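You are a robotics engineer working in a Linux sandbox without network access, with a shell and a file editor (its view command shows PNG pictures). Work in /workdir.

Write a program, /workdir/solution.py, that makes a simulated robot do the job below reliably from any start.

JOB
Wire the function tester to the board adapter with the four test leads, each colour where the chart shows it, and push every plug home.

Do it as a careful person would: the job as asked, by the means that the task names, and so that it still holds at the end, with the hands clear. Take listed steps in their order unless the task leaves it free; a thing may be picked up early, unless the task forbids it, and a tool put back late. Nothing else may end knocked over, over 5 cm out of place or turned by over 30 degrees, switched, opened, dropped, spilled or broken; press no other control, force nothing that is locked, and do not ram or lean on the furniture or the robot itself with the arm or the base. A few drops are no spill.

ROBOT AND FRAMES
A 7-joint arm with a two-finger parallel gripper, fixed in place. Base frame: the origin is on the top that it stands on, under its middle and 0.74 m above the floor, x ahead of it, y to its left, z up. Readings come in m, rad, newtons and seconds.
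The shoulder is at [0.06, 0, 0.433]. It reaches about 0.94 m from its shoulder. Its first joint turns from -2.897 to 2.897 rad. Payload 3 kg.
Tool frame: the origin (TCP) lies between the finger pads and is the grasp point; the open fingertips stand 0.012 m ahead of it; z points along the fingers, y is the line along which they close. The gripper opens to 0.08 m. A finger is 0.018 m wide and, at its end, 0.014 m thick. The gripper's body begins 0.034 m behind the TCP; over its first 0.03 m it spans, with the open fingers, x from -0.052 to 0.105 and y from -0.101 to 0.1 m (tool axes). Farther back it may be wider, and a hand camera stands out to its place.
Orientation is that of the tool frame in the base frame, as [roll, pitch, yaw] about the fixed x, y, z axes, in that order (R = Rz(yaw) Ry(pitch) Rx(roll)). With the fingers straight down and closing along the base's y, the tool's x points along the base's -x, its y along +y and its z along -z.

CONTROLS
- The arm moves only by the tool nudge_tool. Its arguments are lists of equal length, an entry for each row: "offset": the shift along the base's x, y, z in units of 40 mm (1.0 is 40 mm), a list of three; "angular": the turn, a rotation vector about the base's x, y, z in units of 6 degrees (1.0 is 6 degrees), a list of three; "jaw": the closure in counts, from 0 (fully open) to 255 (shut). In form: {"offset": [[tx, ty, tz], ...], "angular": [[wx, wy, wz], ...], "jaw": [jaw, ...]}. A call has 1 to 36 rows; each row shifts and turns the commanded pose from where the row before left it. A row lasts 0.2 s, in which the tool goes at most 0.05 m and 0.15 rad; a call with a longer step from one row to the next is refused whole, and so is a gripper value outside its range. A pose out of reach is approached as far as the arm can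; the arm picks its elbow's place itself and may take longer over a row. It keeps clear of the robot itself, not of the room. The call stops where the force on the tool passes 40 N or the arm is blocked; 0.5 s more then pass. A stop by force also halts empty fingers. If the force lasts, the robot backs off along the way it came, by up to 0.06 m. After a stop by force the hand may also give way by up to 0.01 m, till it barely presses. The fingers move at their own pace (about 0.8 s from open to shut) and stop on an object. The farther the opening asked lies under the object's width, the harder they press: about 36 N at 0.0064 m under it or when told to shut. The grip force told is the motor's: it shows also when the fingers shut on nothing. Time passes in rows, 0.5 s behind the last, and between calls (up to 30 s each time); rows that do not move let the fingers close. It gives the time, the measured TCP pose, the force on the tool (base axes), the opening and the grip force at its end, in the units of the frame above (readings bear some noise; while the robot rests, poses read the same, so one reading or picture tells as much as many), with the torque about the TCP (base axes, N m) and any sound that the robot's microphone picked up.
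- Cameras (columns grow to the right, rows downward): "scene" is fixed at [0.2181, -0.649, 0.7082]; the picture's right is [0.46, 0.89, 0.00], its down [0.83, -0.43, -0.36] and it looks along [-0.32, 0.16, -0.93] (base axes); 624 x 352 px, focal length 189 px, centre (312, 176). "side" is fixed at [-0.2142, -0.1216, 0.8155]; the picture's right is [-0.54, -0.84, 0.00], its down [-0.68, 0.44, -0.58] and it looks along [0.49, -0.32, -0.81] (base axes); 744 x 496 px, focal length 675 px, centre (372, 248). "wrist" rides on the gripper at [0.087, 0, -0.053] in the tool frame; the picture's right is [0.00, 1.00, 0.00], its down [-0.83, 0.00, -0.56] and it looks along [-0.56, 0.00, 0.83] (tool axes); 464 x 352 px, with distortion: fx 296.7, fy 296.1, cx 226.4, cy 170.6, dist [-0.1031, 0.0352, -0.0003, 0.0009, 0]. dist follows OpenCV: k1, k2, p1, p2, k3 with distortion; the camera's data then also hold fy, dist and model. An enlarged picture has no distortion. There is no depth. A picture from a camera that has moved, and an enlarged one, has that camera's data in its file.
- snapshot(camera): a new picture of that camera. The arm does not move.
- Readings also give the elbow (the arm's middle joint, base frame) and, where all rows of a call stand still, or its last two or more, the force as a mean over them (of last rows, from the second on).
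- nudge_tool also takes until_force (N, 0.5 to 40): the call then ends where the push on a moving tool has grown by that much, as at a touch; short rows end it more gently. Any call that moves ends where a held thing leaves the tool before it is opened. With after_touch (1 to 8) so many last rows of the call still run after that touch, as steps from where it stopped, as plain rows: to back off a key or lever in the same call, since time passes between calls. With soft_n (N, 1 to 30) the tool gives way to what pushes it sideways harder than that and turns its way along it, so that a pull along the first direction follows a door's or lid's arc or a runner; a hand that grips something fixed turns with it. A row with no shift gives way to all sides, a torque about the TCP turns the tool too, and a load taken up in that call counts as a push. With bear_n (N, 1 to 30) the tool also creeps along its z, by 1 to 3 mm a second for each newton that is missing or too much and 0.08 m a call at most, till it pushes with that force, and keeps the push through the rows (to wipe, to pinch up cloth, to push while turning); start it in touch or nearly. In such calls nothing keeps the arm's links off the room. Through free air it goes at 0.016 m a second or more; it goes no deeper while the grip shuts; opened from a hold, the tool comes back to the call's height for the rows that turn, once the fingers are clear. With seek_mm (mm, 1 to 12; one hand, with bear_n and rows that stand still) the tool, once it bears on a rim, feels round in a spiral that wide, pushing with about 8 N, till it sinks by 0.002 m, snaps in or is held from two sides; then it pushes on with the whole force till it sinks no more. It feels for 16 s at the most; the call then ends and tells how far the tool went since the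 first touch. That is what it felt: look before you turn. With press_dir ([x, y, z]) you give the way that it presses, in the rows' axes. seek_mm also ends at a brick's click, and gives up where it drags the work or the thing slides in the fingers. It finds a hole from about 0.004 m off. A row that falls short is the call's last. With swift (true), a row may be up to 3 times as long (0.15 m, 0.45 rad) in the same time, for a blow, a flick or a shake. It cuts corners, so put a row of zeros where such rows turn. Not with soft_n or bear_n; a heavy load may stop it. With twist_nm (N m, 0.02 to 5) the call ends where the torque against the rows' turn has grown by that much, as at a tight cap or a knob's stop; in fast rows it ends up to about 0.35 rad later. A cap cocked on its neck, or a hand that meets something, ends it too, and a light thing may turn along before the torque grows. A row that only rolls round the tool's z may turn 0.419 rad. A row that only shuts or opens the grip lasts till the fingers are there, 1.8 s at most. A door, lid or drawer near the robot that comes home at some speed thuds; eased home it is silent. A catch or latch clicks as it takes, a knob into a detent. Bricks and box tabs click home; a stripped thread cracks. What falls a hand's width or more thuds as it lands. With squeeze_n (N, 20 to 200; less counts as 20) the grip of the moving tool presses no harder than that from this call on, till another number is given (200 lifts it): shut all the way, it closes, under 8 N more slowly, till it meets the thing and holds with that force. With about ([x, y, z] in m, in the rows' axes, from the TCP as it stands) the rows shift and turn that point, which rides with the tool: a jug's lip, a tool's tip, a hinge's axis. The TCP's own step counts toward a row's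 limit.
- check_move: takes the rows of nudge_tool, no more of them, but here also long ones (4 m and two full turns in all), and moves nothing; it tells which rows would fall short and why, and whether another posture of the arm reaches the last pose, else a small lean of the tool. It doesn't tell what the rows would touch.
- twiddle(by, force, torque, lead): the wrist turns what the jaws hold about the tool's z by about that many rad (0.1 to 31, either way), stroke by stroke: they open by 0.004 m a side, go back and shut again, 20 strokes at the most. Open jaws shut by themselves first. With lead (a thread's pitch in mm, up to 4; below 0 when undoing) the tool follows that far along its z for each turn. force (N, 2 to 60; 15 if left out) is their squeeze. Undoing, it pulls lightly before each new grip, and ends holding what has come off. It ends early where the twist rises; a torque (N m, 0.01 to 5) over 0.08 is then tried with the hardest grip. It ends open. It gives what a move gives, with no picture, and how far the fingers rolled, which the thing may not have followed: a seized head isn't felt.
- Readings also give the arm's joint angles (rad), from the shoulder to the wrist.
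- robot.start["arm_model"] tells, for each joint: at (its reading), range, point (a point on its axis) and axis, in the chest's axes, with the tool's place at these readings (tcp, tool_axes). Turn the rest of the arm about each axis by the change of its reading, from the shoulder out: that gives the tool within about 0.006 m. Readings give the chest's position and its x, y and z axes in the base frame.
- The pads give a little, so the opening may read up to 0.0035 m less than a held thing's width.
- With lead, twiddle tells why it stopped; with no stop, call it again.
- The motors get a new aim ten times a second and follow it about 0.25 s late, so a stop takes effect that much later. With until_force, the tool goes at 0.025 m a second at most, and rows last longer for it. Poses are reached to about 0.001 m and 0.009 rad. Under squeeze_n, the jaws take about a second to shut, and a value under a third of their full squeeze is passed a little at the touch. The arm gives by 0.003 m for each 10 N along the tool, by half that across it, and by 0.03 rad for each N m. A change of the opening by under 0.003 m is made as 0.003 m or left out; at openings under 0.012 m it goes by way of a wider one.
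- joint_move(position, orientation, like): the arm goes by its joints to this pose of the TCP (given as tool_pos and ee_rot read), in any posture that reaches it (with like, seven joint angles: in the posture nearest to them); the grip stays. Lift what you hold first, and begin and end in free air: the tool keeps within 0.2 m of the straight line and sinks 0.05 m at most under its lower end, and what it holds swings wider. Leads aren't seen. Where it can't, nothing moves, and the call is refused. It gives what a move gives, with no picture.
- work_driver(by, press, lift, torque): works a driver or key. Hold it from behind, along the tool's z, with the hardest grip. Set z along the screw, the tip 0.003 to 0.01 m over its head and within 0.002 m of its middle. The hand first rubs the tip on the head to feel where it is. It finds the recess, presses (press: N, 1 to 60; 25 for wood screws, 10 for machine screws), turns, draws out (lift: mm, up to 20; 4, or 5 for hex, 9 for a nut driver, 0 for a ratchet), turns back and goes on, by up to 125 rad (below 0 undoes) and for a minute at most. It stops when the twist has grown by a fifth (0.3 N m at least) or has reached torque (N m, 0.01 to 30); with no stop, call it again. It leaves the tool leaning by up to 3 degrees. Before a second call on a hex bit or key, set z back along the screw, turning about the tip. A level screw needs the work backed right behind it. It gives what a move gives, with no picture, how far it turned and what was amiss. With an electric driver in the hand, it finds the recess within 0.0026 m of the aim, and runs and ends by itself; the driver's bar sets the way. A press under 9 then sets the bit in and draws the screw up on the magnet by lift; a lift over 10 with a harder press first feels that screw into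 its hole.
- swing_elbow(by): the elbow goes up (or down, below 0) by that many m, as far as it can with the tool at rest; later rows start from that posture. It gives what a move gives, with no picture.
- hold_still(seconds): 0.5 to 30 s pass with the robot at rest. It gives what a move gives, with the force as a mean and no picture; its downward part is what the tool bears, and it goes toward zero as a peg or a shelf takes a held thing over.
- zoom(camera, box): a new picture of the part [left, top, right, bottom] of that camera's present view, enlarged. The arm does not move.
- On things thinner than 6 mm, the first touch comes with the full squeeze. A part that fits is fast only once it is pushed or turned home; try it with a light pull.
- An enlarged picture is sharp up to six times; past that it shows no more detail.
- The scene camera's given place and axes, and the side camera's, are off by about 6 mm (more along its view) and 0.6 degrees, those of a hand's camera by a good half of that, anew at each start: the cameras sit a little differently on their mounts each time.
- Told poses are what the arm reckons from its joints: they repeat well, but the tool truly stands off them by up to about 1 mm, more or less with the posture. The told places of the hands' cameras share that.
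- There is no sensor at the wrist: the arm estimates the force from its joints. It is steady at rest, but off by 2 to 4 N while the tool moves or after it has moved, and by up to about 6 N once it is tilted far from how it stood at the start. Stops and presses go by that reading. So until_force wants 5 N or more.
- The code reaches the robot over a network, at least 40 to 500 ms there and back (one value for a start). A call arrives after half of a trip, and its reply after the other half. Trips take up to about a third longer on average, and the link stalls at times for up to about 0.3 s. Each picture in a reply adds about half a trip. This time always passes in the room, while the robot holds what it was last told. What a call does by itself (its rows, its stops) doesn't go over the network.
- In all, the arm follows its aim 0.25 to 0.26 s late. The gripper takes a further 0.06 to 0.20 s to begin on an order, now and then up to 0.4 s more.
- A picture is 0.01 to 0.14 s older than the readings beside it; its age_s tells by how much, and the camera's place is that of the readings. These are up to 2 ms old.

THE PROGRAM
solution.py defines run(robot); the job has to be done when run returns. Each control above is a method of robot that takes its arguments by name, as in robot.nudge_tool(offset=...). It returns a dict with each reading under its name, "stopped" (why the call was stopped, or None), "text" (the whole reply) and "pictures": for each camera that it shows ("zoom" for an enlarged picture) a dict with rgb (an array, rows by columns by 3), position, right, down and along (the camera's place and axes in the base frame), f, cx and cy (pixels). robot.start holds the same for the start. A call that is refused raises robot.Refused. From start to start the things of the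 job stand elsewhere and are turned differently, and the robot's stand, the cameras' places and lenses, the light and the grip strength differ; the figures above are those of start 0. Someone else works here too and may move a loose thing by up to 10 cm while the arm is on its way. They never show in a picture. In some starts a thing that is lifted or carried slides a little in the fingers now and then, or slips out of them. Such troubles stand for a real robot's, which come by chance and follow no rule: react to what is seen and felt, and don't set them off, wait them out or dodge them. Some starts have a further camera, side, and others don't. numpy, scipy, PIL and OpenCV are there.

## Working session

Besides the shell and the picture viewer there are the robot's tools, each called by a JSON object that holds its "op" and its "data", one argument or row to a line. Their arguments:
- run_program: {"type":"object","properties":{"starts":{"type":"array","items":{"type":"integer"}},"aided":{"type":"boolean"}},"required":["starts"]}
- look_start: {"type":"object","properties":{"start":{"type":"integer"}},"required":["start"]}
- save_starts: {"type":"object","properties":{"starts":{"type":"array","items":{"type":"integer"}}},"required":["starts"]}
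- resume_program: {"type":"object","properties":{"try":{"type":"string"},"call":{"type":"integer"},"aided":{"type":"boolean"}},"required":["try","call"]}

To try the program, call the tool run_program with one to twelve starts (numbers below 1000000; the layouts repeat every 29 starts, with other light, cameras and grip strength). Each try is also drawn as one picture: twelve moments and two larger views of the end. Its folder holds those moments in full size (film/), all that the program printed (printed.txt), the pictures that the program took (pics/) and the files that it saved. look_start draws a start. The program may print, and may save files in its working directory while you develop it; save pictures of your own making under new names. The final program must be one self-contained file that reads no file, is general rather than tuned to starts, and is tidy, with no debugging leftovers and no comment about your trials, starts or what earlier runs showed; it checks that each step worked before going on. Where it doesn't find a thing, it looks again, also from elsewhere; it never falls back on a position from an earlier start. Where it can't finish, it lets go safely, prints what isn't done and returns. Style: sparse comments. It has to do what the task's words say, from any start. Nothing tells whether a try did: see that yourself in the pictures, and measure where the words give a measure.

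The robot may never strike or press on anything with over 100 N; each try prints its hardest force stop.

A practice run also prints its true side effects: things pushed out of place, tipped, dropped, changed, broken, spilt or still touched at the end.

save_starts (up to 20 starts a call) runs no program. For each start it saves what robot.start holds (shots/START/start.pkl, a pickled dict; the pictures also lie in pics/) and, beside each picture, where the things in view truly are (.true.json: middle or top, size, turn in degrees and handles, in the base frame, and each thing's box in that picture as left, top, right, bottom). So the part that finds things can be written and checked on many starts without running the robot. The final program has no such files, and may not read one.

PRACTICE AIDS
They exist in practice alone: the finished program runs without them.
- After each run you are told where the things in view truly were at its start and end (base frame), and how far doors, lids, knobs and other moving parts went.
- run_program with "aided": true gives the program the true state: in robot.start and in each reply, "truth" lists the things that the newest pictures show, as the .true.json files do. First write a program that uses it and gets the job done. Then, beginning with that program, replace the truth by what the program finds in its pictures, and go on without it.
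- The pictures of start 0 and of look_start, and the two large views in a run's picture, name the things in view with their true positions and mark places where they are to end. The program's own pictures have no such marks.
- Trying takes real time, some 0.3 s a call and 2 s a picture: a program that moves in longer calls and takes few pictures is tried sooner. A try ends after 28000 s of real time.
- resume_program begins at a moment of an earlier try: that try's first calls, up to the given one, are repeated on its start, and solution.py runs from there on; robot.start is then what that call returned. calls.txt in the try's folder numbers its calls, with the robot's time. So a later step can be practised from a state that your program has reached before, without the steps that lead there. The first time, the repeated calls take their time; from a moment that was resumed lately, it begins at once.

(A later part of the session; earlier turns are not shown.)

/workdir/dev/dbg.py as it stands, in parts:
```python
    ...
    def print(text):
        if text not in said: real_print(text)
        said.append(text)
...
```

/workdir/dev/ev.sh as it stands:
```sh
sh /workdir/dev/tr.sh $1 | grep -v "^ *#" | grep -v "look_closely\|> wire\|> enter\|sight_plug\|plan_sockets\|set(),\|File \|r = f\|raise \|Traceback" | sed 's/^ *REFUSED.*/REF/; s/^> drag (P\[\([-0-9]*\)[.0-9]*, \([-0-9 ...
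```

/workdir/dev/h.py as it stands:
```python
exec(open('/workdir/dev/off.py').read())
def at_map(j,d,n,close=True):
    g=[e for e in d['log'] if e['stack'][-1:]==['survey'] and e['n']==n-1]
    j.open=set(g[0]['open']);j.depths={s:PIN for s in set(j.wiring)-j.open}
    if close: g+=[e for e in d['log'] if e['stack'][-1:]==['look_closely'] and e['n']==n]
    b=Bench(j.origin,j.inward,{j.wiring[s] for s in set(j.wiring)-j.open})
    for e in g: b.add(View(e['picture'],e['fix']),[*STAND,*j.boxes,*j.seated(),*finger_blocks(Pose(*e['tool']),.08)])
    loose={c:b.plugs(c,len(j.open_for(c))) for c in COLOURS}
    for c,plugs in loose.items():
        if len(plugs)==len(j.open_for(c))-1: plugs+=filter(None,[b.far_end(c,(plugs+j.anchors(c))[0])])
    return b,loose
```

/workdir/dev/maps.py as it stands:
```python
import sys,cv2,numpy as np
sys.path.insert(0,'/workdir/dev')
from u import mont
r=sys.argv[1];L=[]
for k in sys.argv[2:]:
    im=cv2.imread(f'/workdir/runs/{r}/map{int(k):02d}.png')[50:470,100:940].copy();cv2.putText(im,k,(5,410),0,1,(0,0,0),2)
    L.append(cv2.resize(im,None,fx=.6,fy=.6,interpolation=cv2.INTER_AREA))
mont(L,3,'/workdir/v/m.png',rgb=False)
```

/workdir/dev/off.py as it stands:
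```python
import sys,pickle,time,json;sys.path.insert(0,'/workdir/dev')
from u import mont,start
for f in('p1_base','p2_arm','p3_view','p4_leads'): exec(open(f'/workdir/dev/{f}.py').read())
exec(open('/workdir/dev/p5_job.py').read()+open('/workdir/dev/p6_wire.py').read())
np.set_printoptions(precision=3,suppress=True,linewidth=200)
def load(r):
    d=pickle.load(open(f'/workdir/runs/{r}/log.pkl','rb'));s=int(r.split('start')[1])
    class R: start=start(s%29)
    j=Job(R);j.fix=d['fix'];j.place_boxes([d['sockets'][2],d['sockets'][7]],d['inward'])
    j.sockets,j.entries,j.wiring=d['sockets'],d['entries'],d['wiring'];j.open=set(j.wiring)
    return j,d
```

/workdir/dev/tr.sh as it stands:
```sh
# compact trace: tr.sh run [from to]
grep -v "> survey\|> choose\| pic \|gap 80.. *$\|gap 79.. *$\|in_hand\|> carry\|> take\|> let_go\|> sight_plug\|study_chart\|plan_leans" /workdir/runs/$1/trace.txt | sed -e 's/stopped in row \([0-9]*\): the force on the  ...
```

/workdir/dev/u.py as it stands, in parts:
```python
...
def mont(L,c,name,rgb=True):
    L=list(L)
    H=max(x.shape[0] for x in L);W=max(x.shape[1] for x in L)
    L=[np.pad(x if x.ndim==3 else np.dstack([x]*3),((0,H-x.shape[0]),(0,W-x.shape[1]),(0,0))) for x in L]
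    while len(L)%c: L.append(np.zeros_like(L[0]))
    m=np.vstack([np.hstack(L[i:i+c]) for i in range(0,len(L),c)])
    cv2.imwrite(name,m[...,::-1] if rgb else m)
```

{"op": "run_program", "data": {
  "starts": [58,59,60,61,62,63,64,65,66,67]
}}

```text
start 58: the program ran to its end; ended at 764 s after 496 calls; force stops 0; side effects: none; picture: runs/022_start58/film.png
truly, at the start (base frame, m): red test lead middle [0.2, -0.493, 0.003]; red test plug middle [0.263, -0.357, 0.007], turned -46.0 degrees; red test plug middle [0.34, -0.437, 0.007], turned -46.0 degrees; black test lead middle [0.054, -0.325, 0.003]; black test plug middle [0.099, -0.183, 0.007], turned -40.0 degrees; black test plug middle [0.186, -0.251, 0.007], turned -40.0 degrees; yellow test lead middle [0.401, -0.623, 0.003]; yellow test plug middle [0.478, -0.495, 0.007], turned -53.0 degrees; yellow test plug middle [0.545, -0.582, 0.007], turned -53.0 degrees; blue test lead middle [0.094, -0.366, 0.004]; blue test plug middle [0.149, -0.232, 0.007], turned -42.0 degrees; blue test plug middle [0.234, -0.303, 0.007], turned -40.0 degrees; wiring chart middle [0.526, -0.148, 0.133], turned -43.0 degrees
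truly, at the end (base frame, m): red test lead middle [0.263, -0.378, 0.014]; red test plug middle [0.222, -0.181, 0.036], turned -45.0 degrees; red test plug middle [0.442, -0.4, 0.036], turned -45.0 degrees; black test lead middle [0.3, -0.409, 0.02]; black test plug middle [0.251, -0.209, 0.036], turned -45.0 degrees; black test plug middle [0.498, -0.457, 0.036], turned -45.0 degrees; yellow test lead middle [0.312, -0.426, 0.02]; yellow test plug middle [0.413, -0.372, 0.036], turned -45.0 degrees; yellow test plug middle [0.307, -0.266, 0.036], turned -45.0 degrees; blue test lead middle [0.333, -0.455, 0.014]; blue test plug middle [0.336, -0.294, 0.036], turned -45.0 degrees; blue test plug middle [0.526, -0.485, 0.036], turned -45.0 degrees; wiring chart middle [0.526, -0.148, 0.133], turned -43.0 degrees
Done: all plugs are home.
END open set() time 763.5 calls 496 setbacks 1 drags 2

start 59: the program ran to its end; ended at 1308 s after 813 calls; force stops 0; side effects: none; picture: runs/022_start59/film.png
truly, at the start (base frame, m): red test lead middle [0.179, -0.523, 0.003]; red test plug middle [0.217, -0.378, 0.007], turned -36.0 degrees; red test plug middle [0.306, -0.443, 0.007], turned -36.0 degrees; black test lead middle [0.034, -0.241, 0.003]; black test plug middle [0.153, -0.148, 0.007], turned -73.0 degrees; black test plug middle [0.184, -0.253, 0.007], turned -73.0 degrees; yellow test lead middle [0.36, -0.615, 0.003]; yellow test plug middle [0.493, -0.547, 0.007], turned -84.0 degrees; yellow test plug middle [0.504, -0.656, 0.007], turned -84.0 degrees; blue test lead middle [0.095, -0.38, 0.003]; blue test plug middle [0.138, -0.236, 0.007], turned -38.0 degrees; blue test plug middle [0.224, -0.303, 0.007], turned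 -38.0 degrees
truly, at the end (base frame, m): red test lead middle [0.249, -0.372, 0.017]; red test plug middle [0.222, -0.181, 0.036], turned -45.0 degrees; red test plug middle [0.442, -0.4, 0.036], turned -45.0 degrees; black test lead middle [0.311, -0.399, 0.021]; black test plug middle [0.498, -0.457, 0.036], turned -45.0 degrees; black test plug middle [0.251, -0.209, 0.036], turned 110.0 degrees; yellow test lead middle [0.253, -0.397, 0.012]; yellow test plug middle [0.307, -0.266, 0.036], turned -45.0 degrees; yellow test plug middle [0.413, -0.372, 0.036], turned -45.0 degrees; blue test lead middle [0.352, -0.429, 0.024]; blue test plug middle [0.526, -0.485, 0.036], turned -45.0 degrees; blue test plug middle [0.336, -0.294, 0.036], turned -45.0 degrees; wiring chart middle [0.581, -0.216, 0.133], turned -45.0 degrees
Trying again: the pin did not find the socket.
Done: all plugs are home.
END open set() time 1308.0 calls 813 setbacks 2 drags 204

start 60: the program ran to its end; ended at 1048 s after 547 calls; force stops 0; side effects: none; picture: runs/022_start60/film.png
truly, at the start (base frame, m): red test lead middle [0.614, -0.242, 0.003]; red test plug middle [0.535, -0.096, 0.007], turned 17.0 degrees; red test plug middle [0.636, -0.116, 0.007], turned 19.0 degrees; black test lead middle [0.266, -0.194, 0.003]; black test plug middle [0.206, -0.056, 0.007], turned 2.0 degrees; black test plug middle [0.316, -0.053, 0.007], turned 2.0 degrees; yellow test lead middle [0.739, -0.124, 0.003]; yellow test plug middle [0.754, 0.026, 0.007], turned -26.0 degrees; yellow test plug middle [0.851, -0.025, 0.007], turned -28.0 degrees; blue test lead middle [0.475, -0.177, 0.003]; blue test plug middle [0.377, -0.063, 0.007], turned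 19.0 degrees; blue test plug middle [0.481, -0.027, 0.007], turned 19.0 degrees
truly, at the end (base frame, m): red test lead middle [0.44, -0.087, 0.017]; red test plug middle [0.285, 0.029, 0.036], turned 0.0 degrees; red test plug middle [0.595, 0.029, 0.036], turned 0.0 degrees; black test lead middle [0.499, -0.073, 0.015]; black test plug middle [0.675, 0.029, 0.036], turned 0.0 degrees; black test plug middle [0.325, 0.029, 0.036], turned 180.0 degrees; yellow test lead middle [0.477, -0.108, 0.016]; yellow test plug middle [0.405, 0.029, 0.036], turned 0.0 degrees; yellow test plug middle [0.555, 0.029, 0.036], turned 0.0 degrees; blue test lead middle [0.58, -0.094, 0.014]; blue test plug middle [0.445, 0.029, 0.036], turned 0.0 degrees; blue test plug middle [0.715, 0.029, 0.036], turned 0.0 degrees; wiring chart middle [0.495, 0.267, 0.133], turned 1.0 degrees
Done: all plugs are home.
END open set() time 1047.6 calls 547 setbacks 1 drags 4

start 61: the program ran to its end; ended at 2746 s after 1785 calls; force stops 0; side effects: rig black lead b is still touched; picture: runs/022_start61/film.png
truly, at the start (base frame, m): red test lead middle [0.281, -0.622, 0.004]; red test plug middle [0.283, -0.465, 0.007], turned -19.0 degrees; red test plug middle [0.379, -0.517, 0.007], turned -23.0 degrees; black test lead middle [0.087, -0.419, 0.004]; black test plug middle [0.144, -0.28, 0.007], turned -44.0 degrees; black test plug middle [0.224, -0.356, 0.007], turned -44.0 degrees; yellow test lead middle [0.386, -0.679, 0.004]; yellow test plug middle [0.445, -0.541, 0.007], turned -44.0 degrees; yellow test plug middle [0.524, -0.618, 0.007], turned -45.0 degrees; blue test lead middle [0.169, -0.448, 0.003]; blue test plug middle [0.207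, -0.303, 0.007], turned -36.0 degrees; blue test plug middle [0.296, -0.367, 0.007], turned -36.0 degrees
truly, at the end (base frame, m): red test lead middle [0.21, -0.38, 0.015]; red test plug middle [0.222, -0.181, 0.036], turned -45.0 degrees; red test plug middle [0.309, -0.523, 0.013], turned -126.0 degrees; black test lead middle [0.218, -0.406, 0.032]; black test plug middle [0.251, -0.209, 0.036], turned -45.0 degrees; black test plug middle [0.192, -0.527, 0.101], turned 174.0 degrees; yellow test lead middle [0.256, -0.392, 0.02]; yellow test plug middle [0.413, -0.372, 0.036], turned 135.0 degrees; yellow test plug middle [0.307, -0.266, 0.036], turned -45.0 degrees; blue test lead middle [0.339, -0.473, 0.018]; blue test plug middle [0.336, -0.294, 0.036], turned -45.0 degrees; blue test plug middle [0.526, -0.485, 0.035], turned -45.0 degrees
Trying again: the fingers did not close on the plug alone.
Traceback (most recent call last):
  File "solution.py", line 1507, in g
    r = f(self, *a, **k)
  File "solution.py", line 1439, in wire
    raise GiveUp("no more headway was made")
<run_path>.GiveUp: no more headway was made

Stopping: no more headway was made.
Not done: red in B, black in D.
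END open {6, 8} time 2746.1 calls 1785 setbacks 35 drags 705

start 62: the program ran to its end; ended at 992 s after 577 calls; force stops 0; side effects: none; picture: runs/022_start62/film.png
truly, at the start (base frame, m): red test lead middle [0.213, -0.578, 0.003]; red test plug middle [0.2, -0.423, 0.007], turned -12.0 degrees; red test plug middle [0.298, -0.463, 0.007], turned -16.0 degrees; black test lead middle [0.023, -0.329, 0.003]; black test plug middle [0.08, -0.19, 0.007], turned -44.0 degrees; black test plug middle [0.16, -0.266, 0.007], turned -44.0 degrees; yellow test lead middle [0.276, -0.658, 0.004]; yellow test plug middle [0.343, -0.523, 0.007], turned -46.0 degrees; yellow test plug middle [0.409, -0.598, 0.007], turned -45.0 degrees; blue test lead middle [0.232, -0.428, 0.003]; blue test plug middle [0.275, -0.284, 0.007], turned -38.0 degrees; blue test plug middle [0.362, -0.352, 0.007], turned -38.0 degrees
truly, at the end (base frame, m): red test lead middle [0.278, -0.382, 0.015]; red test plug middle [0.222, -0.181, 0.036], turned -45.0 degrees; red test plug middle [0.442, -0.4, 0.036], turned -45.0 degrees; black test lead middle [0.305, -0.399, 0.027]; black test plug middle [0.498, -0.456, 0.036], turned -45.0 degrees; black test plug middle [0.251, -0.209, 0.036], turned -45.0 degrees; yellow test lead middle [0.317, -0.424, 0.018]; yellow test plug middle [0.413, -0.372, 0.036], turned -45.0 degrees; yellow test plug middle [0.307, -0.266, 0.036], turned -45.0 degrees; blue test lead middle [0.354, -0.457, 0.03]; blue test plug middle [0.526, -0.485, 0.036], turned -45.0 degrees; blue test plug middle [0.336, -0.294, 0.036], turned -45.0 degrees; wiring chart middle [0.544, -0.17, 0.133], turned -44.0 degrees
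Trying again: the cable was not drawn all the way.
Done: all plugs are home.
END open set() time 991.6 calls 577 setbacks 2 drags 102

start 63: the program ran to its end; ended at 853 s after 585 calls; force stops 0; side effects: none; picture: runs/022_start63/film.png
truly, at the start (base frame, m): red test lead middle [0.124, -0.488, 0.003]; red test plug middle [0.228, -0.379, 0.007], turned -65.0 degrees; red test plug middle [0.274, -0.479, 0.007], turned -65.0 degrees; black test lead middle [0.057, -0.334, 0.003]; black test plug middle [0.079, -0.185, 0.007], turned -30.0 degrees; black test plug middle [0.175, -0.24, 0.007], turned -30.0 degrees; yellow test lead middle [0.251, -0.572, 0.003]; yellow test plug middle [0.37, -0.466, 0.007], turned -83.0 degrees; yellow test plug middle [0.384, -0.575, 0.007], turned -83.0 degrees; blue test lead middle [0.183, -0.394, 0.003]; blue test plug middle [0.224, -0.249, 0.007], turned -37.0 degrees; blue test plug middle [0.312, -0.316, 0.007], turned -37.0 degrees; wiring chart middle [0.506, -0.137, 0.133], turned -46.0 degrees
truly, at the end (base frame, m): red test lead middle [0.251, -0.373, 0.015]; red test plug middle [0.222, -0.181, 0.036], turned -45.0 degrees; red test plug middle [0.442, -0.4, 0.036], turned -45.0 degrees; black test lead middle [0.3, -0.409, 0.02]; black test plug middle [0.251, -0.209, 0.036], turned -45.0 degrees; black test plug middle [0.498, -0.457, 0.036], turned -45.0 degrees; yellow test lead middle [0.294, -0.434, 0.014]; yellow test plug middle [0.307, -0.266, 0.036], turned -45.0 degrees; yellow test plug middle [0.413, -0.372, 0.036], turned -45.0 degrees; blue test lead middle [0.341, -0.474, 0.015]; blue test plug middle [0.336, -0.294, 0.036], turned -45.0 degrees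; blue test plug middle [0.527, -0.485, 0.036], turned -45.0 degrees; wiring chart middle [0.506, -0.137, 0.133], turned -46.0 degrees
Trying again: the fingers did not close on the plug alone.
Done: all plugs are home.
END open set() time 853.2 calls 585 setbacks 3 drags 4

start 64: the program ran to its end; ended at 858 s after 588 calls; force stops 0; side effects: none; picture: runs/022_start64/film.png
truly, at the start (base frame, m): red test lead middle [0.635, -0.232, 0.004]; red test plug middle [0.52, -0.135, 0.007], turned 28.0 degrees; red test plug middle [0.617, -0.083, 0.007], turned 28.0 degrees; black test lead middle [0.253, -0.193, 0.003]; black test plug middle [0.171, -0.068, 0.007], turned 12.0 degrees; black test plug middle [0.278, -0.045, 0.007], turned 12.0 degrees; yellow test lead middle [0.702, -0.271, 0.002]; yellow test plug middle [0.603, -0.158, 0.007], turned 20.0 degrees; yellow test plug middle [0.706, -0.12, 0.007], turned 20.0 degrees; blue test lead middle [0.521, -0.167, 0.004]; blue test plug middle [0.415, -0.06, 0.007], turned 24.0 degrees; blue test plug middle [0.516, -0.016, 0.007], turned 24.0 degrees; wiring chart middle [0.491, 0.262, 0.133], turned 0.0 degrees
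truly, at the end (base frame, m): red test lead middle [0.441, -0.087, 0.014]; red test plug middle [0.285, 0.029, 0.036], turned 0.0 degrees; red test plug middle [0.595, 0.029, 0.036], turned 0.0 degrees; black test lead middle [0.506, -0.067, 0.017]; black test plug middle [0.675, 0.029, 0.036], turned 0.0 degrees; black test plug middle [0.325, 0.029, 0.036], turned 0.0 degrees; yellow test lead middle [0.503, -0.091, 0.023]; yellow test plug middle [0.405, 0.029, 0.036], turned 0.0 degrees; yellow test plug middle [0.555, 0.029, 0.036], turned -151.0 degrees; blue test lead middle [0.549, -0.078, 0.017]; blue test plug middle [0.445, 0.029, 0.036], turned 0.0 degrees; blue test plug middle [0.715, 0.029, 0.036], turned 0.0 degrees; wiring chart middle [0.491, 0.262, 0.133], turned 0.0 degrees
Done: all plugs are home.
END open set() time 857.4 calls 588 setbacks 1 drags 4

start 65: the program ran to its end; ended at 797 s after 545 calls; force stops 0; side effects: none; picture: runs/022_start65/film.png
truly, at the start (base frame, m): red test lead middle [0.195, -0.558, 0.004]; red test plug middle [0.217, -0.41, 0.007], turned -28.0 degrees; red test plug middle [0.313, -0.464, 0.007], turned -30.0 degrees; black test lead middle [0.054, -0.392, 0.003]; black test plug middle [0.064, -0.242, 0.007], turned -25.0 degrees; black test plug middle [0.163, -0.288, 0.007], turned -25.0 degrees; yellow test lead middle [0.358, -0.701, 0.003]; yellow test plug middle [0.419, -0.564, 0.007], turned -45.0 degrees; yellow test plug middle [0.496, -0.642, 0.007], turned -45.0 degrees; blue test lead middle [0.206, -0.486, 0.003]; blue test plug middle [0.225, -0.337, 0.007], turned -29.0 degrees; blue test plug middle [0.322, -0.39, 0.007], turned -29.0 degrees;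 wiring chart middle [0.538, -0.155, 0.133], turned -45.0 degrees
truly, at the end (base frame, m): red test lead middle [0.248, -0.371, 0.02]; red test plug middle [0.222, -0.181, 0.036], turned -45.0 degrees; red test plug middle [0.442, -0.4, 0.036], turned -45.0 degrees; black test lead middle [0.301, -0.404, 0.023]; black test plug middle [0.498, -0.456, 0.036], turned -45.0 degrees; black test plug middle [0.251, -0.209, 0.036], turned -45.0 degrees; yellow test lead middle [0.264, -0.415, 0.015]; yellow test plug middle [0.307, -0.265, 0.036], turned -45.0 degrees; yellow test plug middle [0.413, -0.372, 0.036], turned -45.0 degrees; blue test lead middle [0.341, -0.475, 0.015]; blue test plug middle [0.335, -0.294, 0.036], turned -45.0 degrees; blue test plug middle [0.526, -0.485, 0.036], turned -45.0 degrees; wiring chart middle [0.538, -0.155, 0.133], turned -45.0 degrees
Done: all plugs are home.
END open set() time 796.6 calls 545 setbacks 1 drags 4

start 66: the program ran to its end; ended at 951 s after 575 calls; force stops 0; side effects: none; picture: runs/022_start66/film.png
truly, at the start (base frame, m): red test lead middle [0.244, -0.332, 0.003]; red test plug middle [0.104, -0.387, 0.007], turned 90.0 degrees; red test plug middle [0.104, -0.277, 0.007], turned 90.0 degrees; black test lead middle [0.292, -0.681, 0.003]; black test plug middle [0.144, -0.711, 0.007], turned 80.0 degrees; black test plug middle [0.164, -0.603, 0.007], turned 80.0 degrees; yellow test lead middle [0.355, -0.16, 0.003]; yellow test plug middle [0.211, -0.202, 0.007], turned 85.0 degrees; yellow test plug middle [0.22, -0.093, 0.007], turned 85.0 degrees; blue test lead middle [0.248, -0.488, 0.003]; blue test plug middle [0.104, -0.533, 0.007], turned 86.0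 degrees; blue test plug middle [0.112, -0.423, 0.007], turned 86.0 degrees
truly, at the end (base frame, m): red test lead middle [0.186, -0.456, 0.014]; red test plug middle [0.07, -0.615, 0.036], turned 90.0 degrees; red test plug middle [0.07, -0.305, 0.036], turned 90.0 degrees; black test lead middle [0.177, -0.398, 0.019]; black test plug middle [0.07, -0.575, 0.036], turned 90.0 degrees; black test plug middle [0.07, -0.225, 0.036], turned 90.0 degrees; yellow test lead middle [0.203, -0.413, 0.019]; yellow test plug middle [0.07, -0.345, 0.036], turned 90.0 degrees; yellow test plug middle [0.071, -0.495, 0.036], turned 90.0 degrees; blue test lead middle [0.195, -0.32, 0.016]; blue test plug middle [0.07, -0.455, 0.036], turned 90.0 degrees; blue test plug middle [0.071, -0.185, 0.036], turned 90.0 degrees; wiring chart middle [-0.165, -0.398, 0.133], turned 92.0 degrees
Trying again: the fingers did not close on the plug alone.
Done: all plugs are home.
END open set() time 950.0 calls 575 setbacks 3 drags 3

start 67: the program ran to its end; ended at 875 s after 593 calls; force stops 0; side effects: none; picture: runs/022_start67/film.png
truly, at the start (base frame, m): red test lead middle [0.26, -0.293, 0.003]; red test plug middle [0.142, -0.384, 0.007], turned 107.0 degrees; red test plug middle [0.109, -0.279, 0.007], turned 105.0 degrees; black test lead middle [0.258, -0.685, 0.003]; black test plug middle [0.131, -0.765, 0.007], turned 101.0 degrees; black test plug middle [0.11, -0.657, 0.007], turned 101.0 degrees; yellow test lead middle [0.301, -0.249, 0.004]; yellow test plug middle [0.167, -0.319, 0.007], turned 95.0 degrees; yellow test plug middle [0.157, -0.209, 0.007], turned 96.0 degrees; blue test lead middle [0.29, -0.463, 0.003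]; blue test plug middle [0.184, -0.569, 0.007], turned 114.0 degrees; blue test plug middle [0.14, -0.468, 0.007], turned 114.0 degrees
truly, at the end (base frame, m): red test lead middle [0.173, -0.432, 0.033]; red test plug middle [0.071, -0.615, 0.036], turned 90.0 degrees; red test plug middle [0.071, -0.305, 0.036], turned 90.0 degrees; black test lead middle [0.179, -0.403, 0.039]; black test plug middle [0.071, -0.575, 0.036], turned 90.0 degrees; black test plug middle [0.071, -0.225, 0.036], turned 89.0 degrees; yellow test lead middle [0.181, -0.417, 0.033]; yellow test plug middle [0.071, -0.495, 0.036], turned 90.0 degrees; yellow test plug middle [0.071, -0.345, 0.036], turned 90.0 degrees; blue test lead middle [0.166, -0.338, 0.03]; blue test plug middle [0.071, -0.185, 0.036], turned 89.0 degrees; blue test plug middle [0.071, -0.455, 0.036], turned 90.0 degrees; wiring chart middle [-0.166, -0.402, 0.133], turned 90.0 degrees
Trying again: the plug has slid too far in the fingers.
Done: all plugs are home.
END open set() time 875.2 calls 593 setbacks 3 drags 2
```

```bash
cd /workdir/dev; for r in ../runs/022_start{59,61,62}; do b=$(basename $r); echo "$b: $(sh ev.sh $b 200 | sed 's/depths.*//' | head -34| paste -sd'|')"; done;  python maps.py 022_start61 1 2 3 4 5 6 7 8 9 10 11 12 13 14 15 16 17 18
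```

```text
022_start59: | 1 drag 162,-448 by 0.038,-0.092 0 CLEARING red | 2 con4 244,-279 0 | 3 drag 92,-310 by -0.0,-0.14 0 CLEARING blue | 4 con1 210,-376 0 | 5 drag 24,-217 by -0.0,-0.14 0 CLEARING black | 6 con6 320,-416 0 | 7 drag 208,-522 by -0.0,-0.075 0 | 8 con8 108,-188 0 | 9 con3 522,-545 0 | 10 con5 496,-642 0 h20.3 0.024,0,-0.03,0 | 11 con0 99,-389 0 | 12 UNPLUG1 119,-447 REF+ | 13 UNPLUG0 57,-383 | 14 con9 185,-289 0 h20.3 0.024,0,0.04,0 ! the pin did not find the socket | 15 con9 185,-286 0 | 16 con0 56,-382 0 | 17 con1 158,-520 0 
022_start61: | 1 drag 178,-405 by -0.0,-0.05 0 CLEARING black | 2 con4 223,-280 0 | 3 drag 277,-411 by 0.05,0.0 0 CLEARING blue | 4 con1 167,-257 0 | 5 con0 309,-443 0.2 h22.6 0.024,0,0,0 | 6 con8 276,-366 0 h20.3 0.024,-0.022,-0.03,0 | 7 con6 441,-502 0 h22.6 0.018,0,0,2.5 ! the fingers did not close on the plug alone | 8 con6 443,-501 0 h22.6 0.018,0,0,2.5 ! the fingers did not close on the plug alone | 9 drag 290,-530 by -0.0,-0.14 0 | 10 con6 391,-548 0 h22.6 0.018,0,-0.03,2.5 ! the fingers did not close on the plug alone | 11 con6 392,-547 0 h22.6 0.018,0,0,2.5 ! the fingers did not close on the plug alone | 12 drag 271,-634 by 0.129,-0.054 0 | 13 drag 508,-657 by -0.035,0.035 0 CLEARING yellow | 14 con3 506,-556 0 h20.3 0.024,0,0.04,0 | 15 con5 408,-601 0 h20.3 0.024,0,0.04,0 ! the fingers did not close on the plug alone | 16 con9 371,-342 0 | 17 UNPLUG8 272,-592 | 18 con6 389,-482 0 h22.6 0.018,0,0.04,2.5 | 19 UNPLUG6 227,-571 | 20 con5 405,-428 0 | 21 con8 379,-591 0 h20.3 0.024,0,0.04,0 | 22 UNPLUG8 219,-534 | 23 con8 191,-563 0 ! the fingers did not close on the plug alone | 24 con8 208,-579 0 ! the fingers did not close on the plug alone | 25 con8 215,-579 0 ! the fingers did not close on the plug alone | 26 UNPLUG5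 440,-610 | 27 con5 444,-604 0 h20.3 0.024,0,0,3 | 28 con8 222,-582 0 ! the fingers did not close on the plug alone | 29 con8 204,-573 0 ! the fingers did not close on the plug alone | 30 con8 249,-595 0 ! the fingers did not close on the plug alone | 31 con8 203,-580 0 ! the fingers did not close on the plug alone | 32 con8 256,-598 0 ! the fingers did not close on the plug alone | 33 con8 284,-607 0 ! the fingers did not close on the plug alone 
022_start62: | 1 con1 181,-243 0 | 2 con0 205,-391 0 h22.6 0.024,0,0,0 | 3 con6 344,-460 0 | 4 con5 365,-504 0 | 5 con9 294,-255 0 | 6 con3 437,-588 0 h20.3 0.024,0,-0.03,0 | 7 con8 106,-165 0.2 | 8 UNPLUG8 267,-592 | 9 drag 341,-479 by -0.0,-0.2 0 ! the cable was not drawn all the way | 10 drag 416,-532 by -0.054,-0.129 0 | 11 con4 462,-620 0 | 12 con8 256,-570 0 
```

View /workdir/v/m.png

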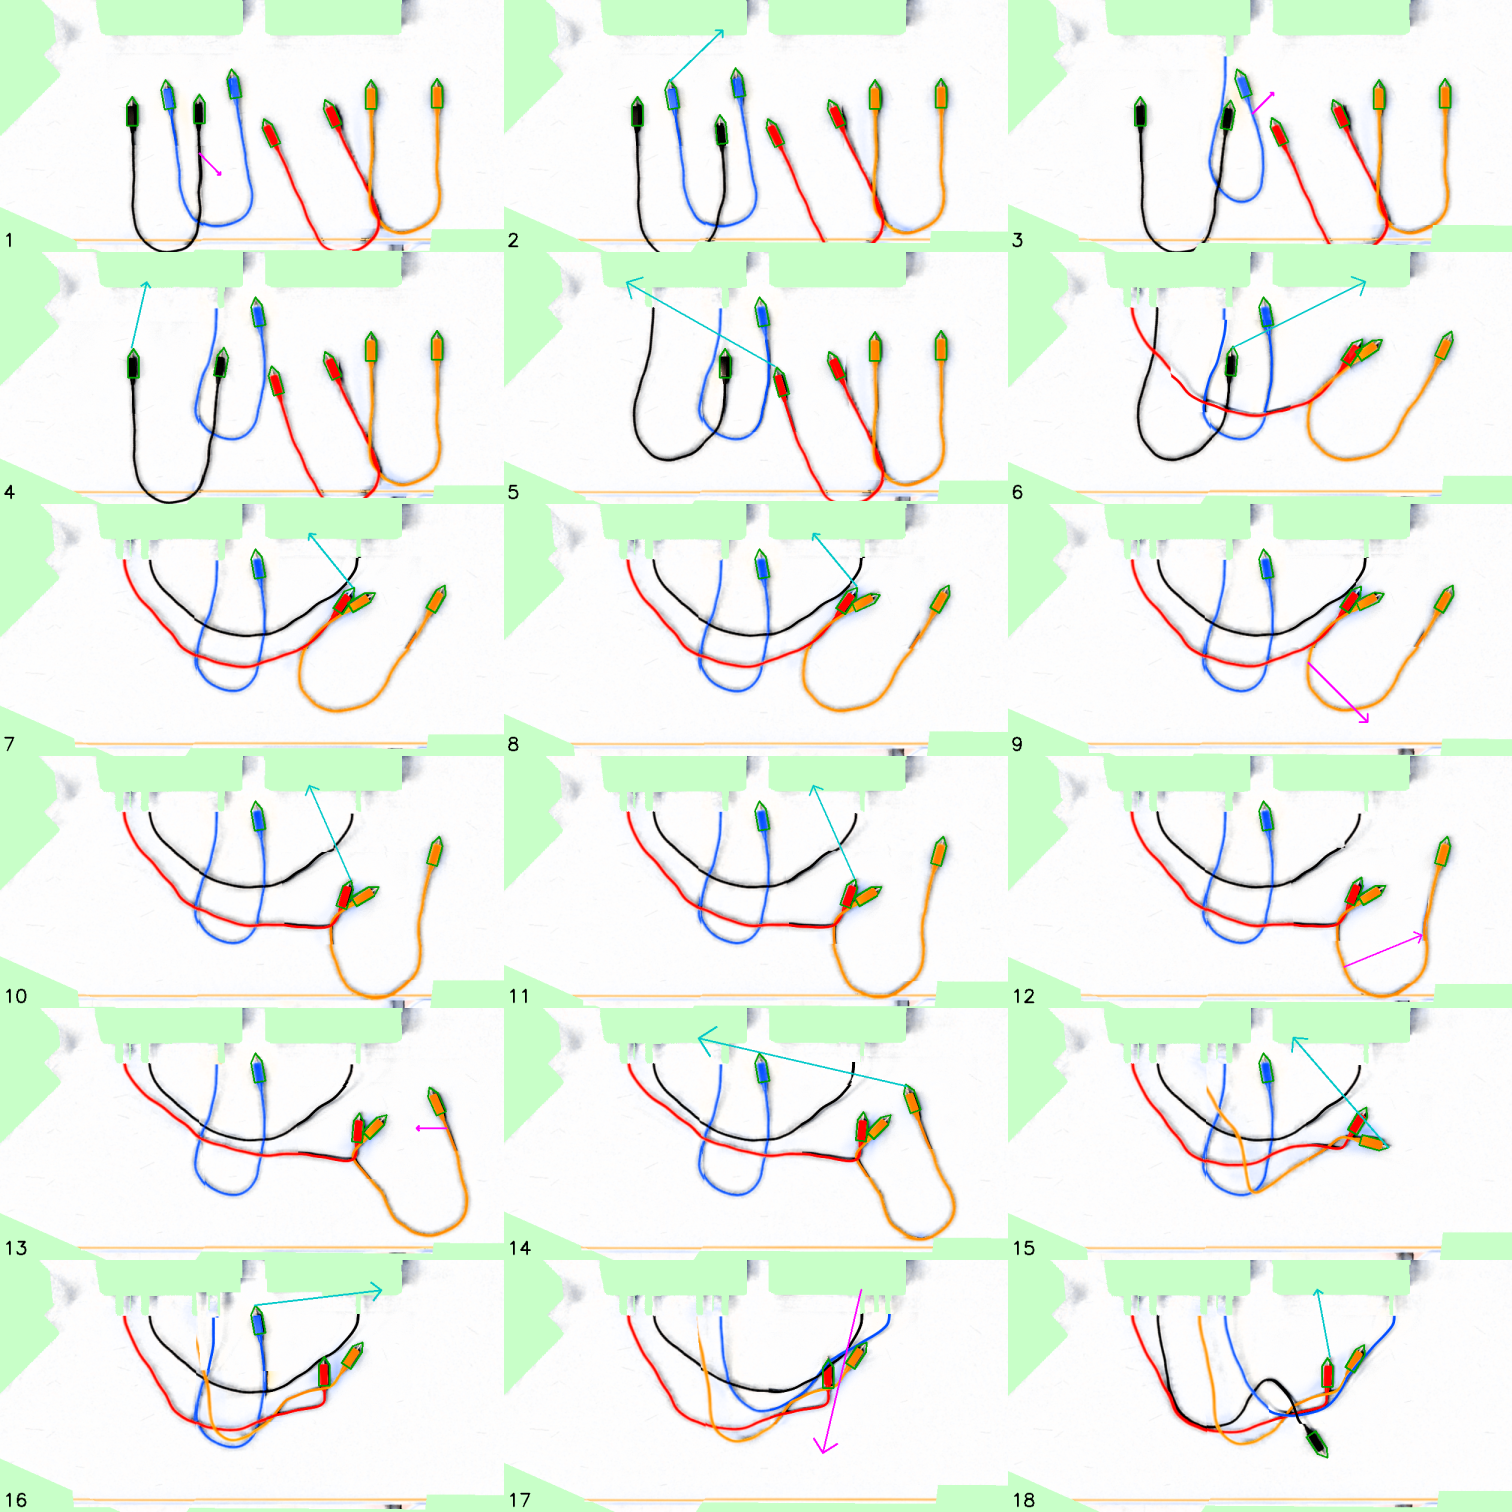

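```bash
cd /workdir/dev; python maps.py 022_start61 19 20 21 22 23 24 26 28 33; sh tr.sh 022_start61 1 4000 150 | awk '/MAP 22/,/MAP 25/' | grep -v look_closely | cut -c1-130; python - <<'E'
import cv2
a=cv2.imread('/workdir/v/m.png');import glob
f=sorted(glob.glob('/workdir/runs/022_start61/film/*'))[-1];b=cv2.imread(f);print(b.shape)
b=cv2.resize(b,(a.shape[1],int(b.shape[0]*a.shape[1]/b.shape[1])));import numpy as np
cv2.imwrite('/workdir/v/m.png',np.r_[a,b][:1500])
E
```

```text
 MAP 22 
> unplug (8,P[219.0, -534.6])
 #759 t1214 [ 356. -478. 159.8] F [-1.5 -0.6 1.5] gap 19.7 
 #762 t1218 [ 492.6 -463. 71.5] F [-1.1 -0.9 0.4] gap 19.7 
 #763 t1220 {'uf': 8} [ 492.4 -462.8 46.1] F [-1.5 -0.3 0.8] gap 19.7 
 #764 t1222 [ 492.4 -462.9 46. ] F [-1.5 -0.3 0.6] gap 12.2 
 #765 t1225 [ 473.9 -479.9 46.3] F [-1.2 1.7 -1.4] gap 12.2 
 #766 t1226 [ 473.2 -479.2 79.7] F [-2.6 -0.2 0.1] gap 12.2 
 #771 t1235 {'uf': 8} [ 188.2 -514.1 18.2] F [ 0. -1.2 -0.1] gap 12.2 
 #772 t1237 [ 188.4 -514.1 18.1] F [-0.1 -1.2 -0.1] gap 20.2 
 #773 t1239 [ 169.4 -501.3 88.9] F [-0.4 -0.6 -0.9] gap 20.2 
> review 
 depths {9: 14.2, 5: 14.1} {6, 8}
 MAP 23 
> connect (8,(P[191.7, -563.1],0,P[-32.5, 0.0, 20.3],0.024,0,0,0),[-1.217, 0.668, -0.044, 2.322, 0.293, -0.146, -0.061])
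 #794 t1269 [ 226.4 -489.6 159.7] F [-0.9 -0.2 0.5] gap 24.0 
 < sight_plug (P[187.9, -561.0],0.9657)
 #799 t1275 [ 186.9 -524.8 40.9] F [-1.5 0.9 0.4] gap 24.0 
 #800 t1277 {'uf': 8} [ 187.3 -524.8 16. ] F [-0.6 -0.6 -0.5] gap 24.0 
 #801 t1278 [ 187.3 -524.9 15.9] F [-0.8 -0.7 0.5] gap 17.3 
 ! the fingers did not close on the plug alone [-1.218 0.892 -0.052 2.204 0.197 -0.246 0.105]
 #802 t1280 [ 186.9 -503.3 87.8] F [-0.7 0. -1.4] gap 17.3 
 MAP 24 
> connect (8,(P[208.4, -579.2],0,P[-32.5, 0.0, 20.3],0.024,0,0,0),[-1.305, 0.688, 0.04, 2.259, 0.322, -0.11, -0.295])
 #816 t1301 [ 235.8 -505.3 159.4] F [-0.9 -0.6 0.8] gap 24.1 
 < sight_plug (P[207.8, -578.5],0.9647)
 #821 t1306 [ 198.7 -542.8 41.4] F [-0.6 -1.2 0.1] gap 24.1 
 #822 t1309 {'uf': 8} [ 198.7 -542.6 16.4] F [-1.7 -0.1 0.2] gap 24.1 
 #823 t1310 [ 198.7 -542.5 16.5] F [-1.8 -0.2 0.3] gap 17.3 
 ! the fingers did not close on the plug alone [-1.344 0.908 0.068 2.142 0.26 -0.215 -0.258]
 #824 t1312 [ 193.2 -521.2 88.2] F [-1.9 0. 0.4] gap 17.3 
 MAP 25 
(400, 640, 3)
```

View /workdir/v/m.png

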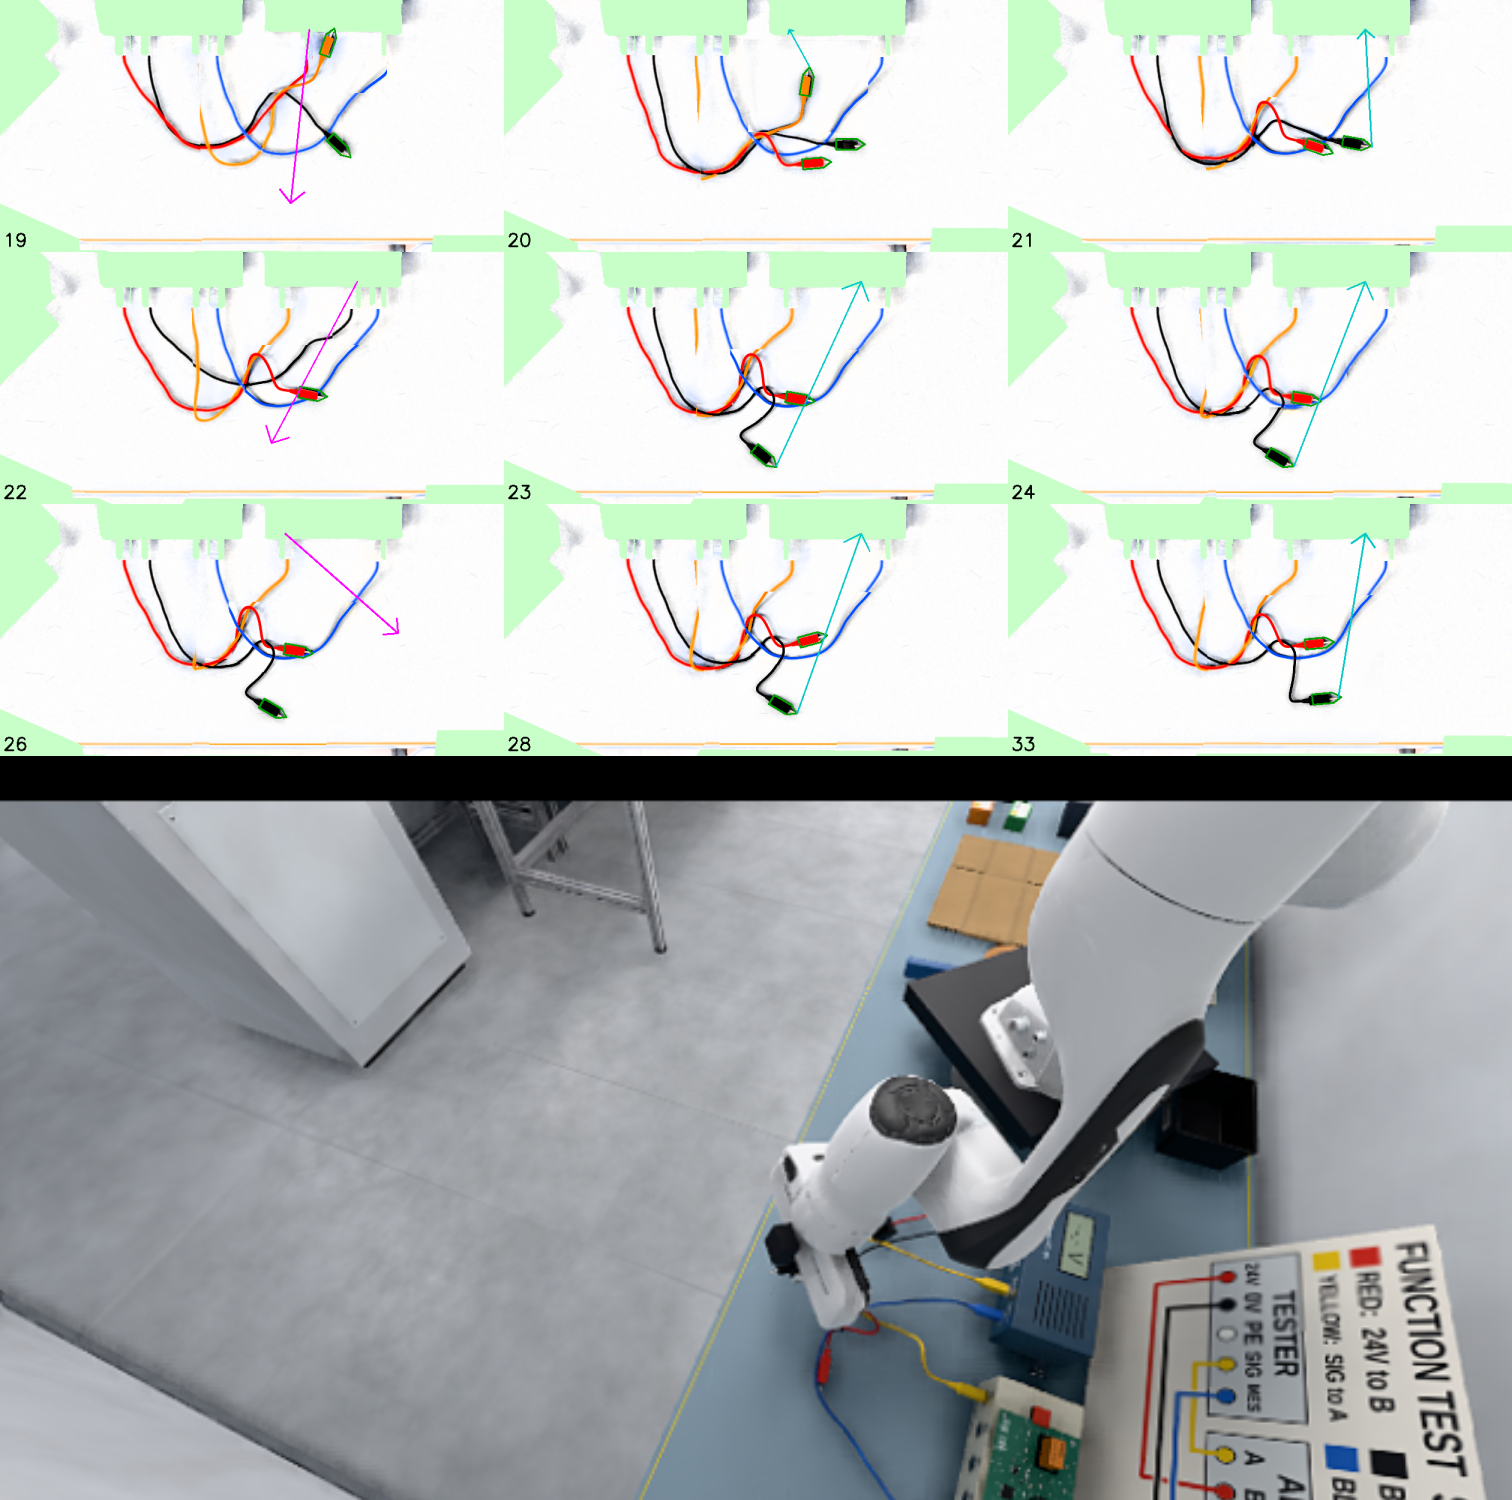

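```bash
cd /workdir/runs; for r in 01[789]_* 02*; do grep -B1 "did not close on the plug alone" $r/trace.txt | grep -o "gap [0-9.]*" | sed 's/gap //' | paste -sd' ' | sed "s/^\(.\)/$r \1/"; done | grep . | cut -c1-200; cd ../dev; python - <<'E'
exec(open('h.py').read())
j,d=load('022_start61');L=[]
for e in d['log']:
    if e['stack'][-1:]==['sight_plug'] and e['n'] in (7,10,15,23,24,29) and 'in_hand' not in e['stack']:
        im=e['picture']['rgb'].copy();cv2.putText(im,str(e['n']),(5,30),0,1,(255,255,255),2);L.append(cv2.resize(im,(464,352)))
mont(L,3,'/workdir/v/m.png')
E
```

```text
017_start5 0.0
020_start25 17.4 17.6 18.2
021_start21 17.0
021_start27 17.2
022_start61 17.9 18.0 18.2 17.9 16.2 17.3 17.3 17.2 17.2 17.3 17.3 17.2 17.3 17.3 17.3 17.2 17.2 17.3 17.3 17.2 16.7 16.7 16.7 16.7 16.3 16.7 16.8 16.7 16.2 16.3 16.7 16.8 16.5
022_start63 17.8 18.2
022_start66 30.0 30.0
```

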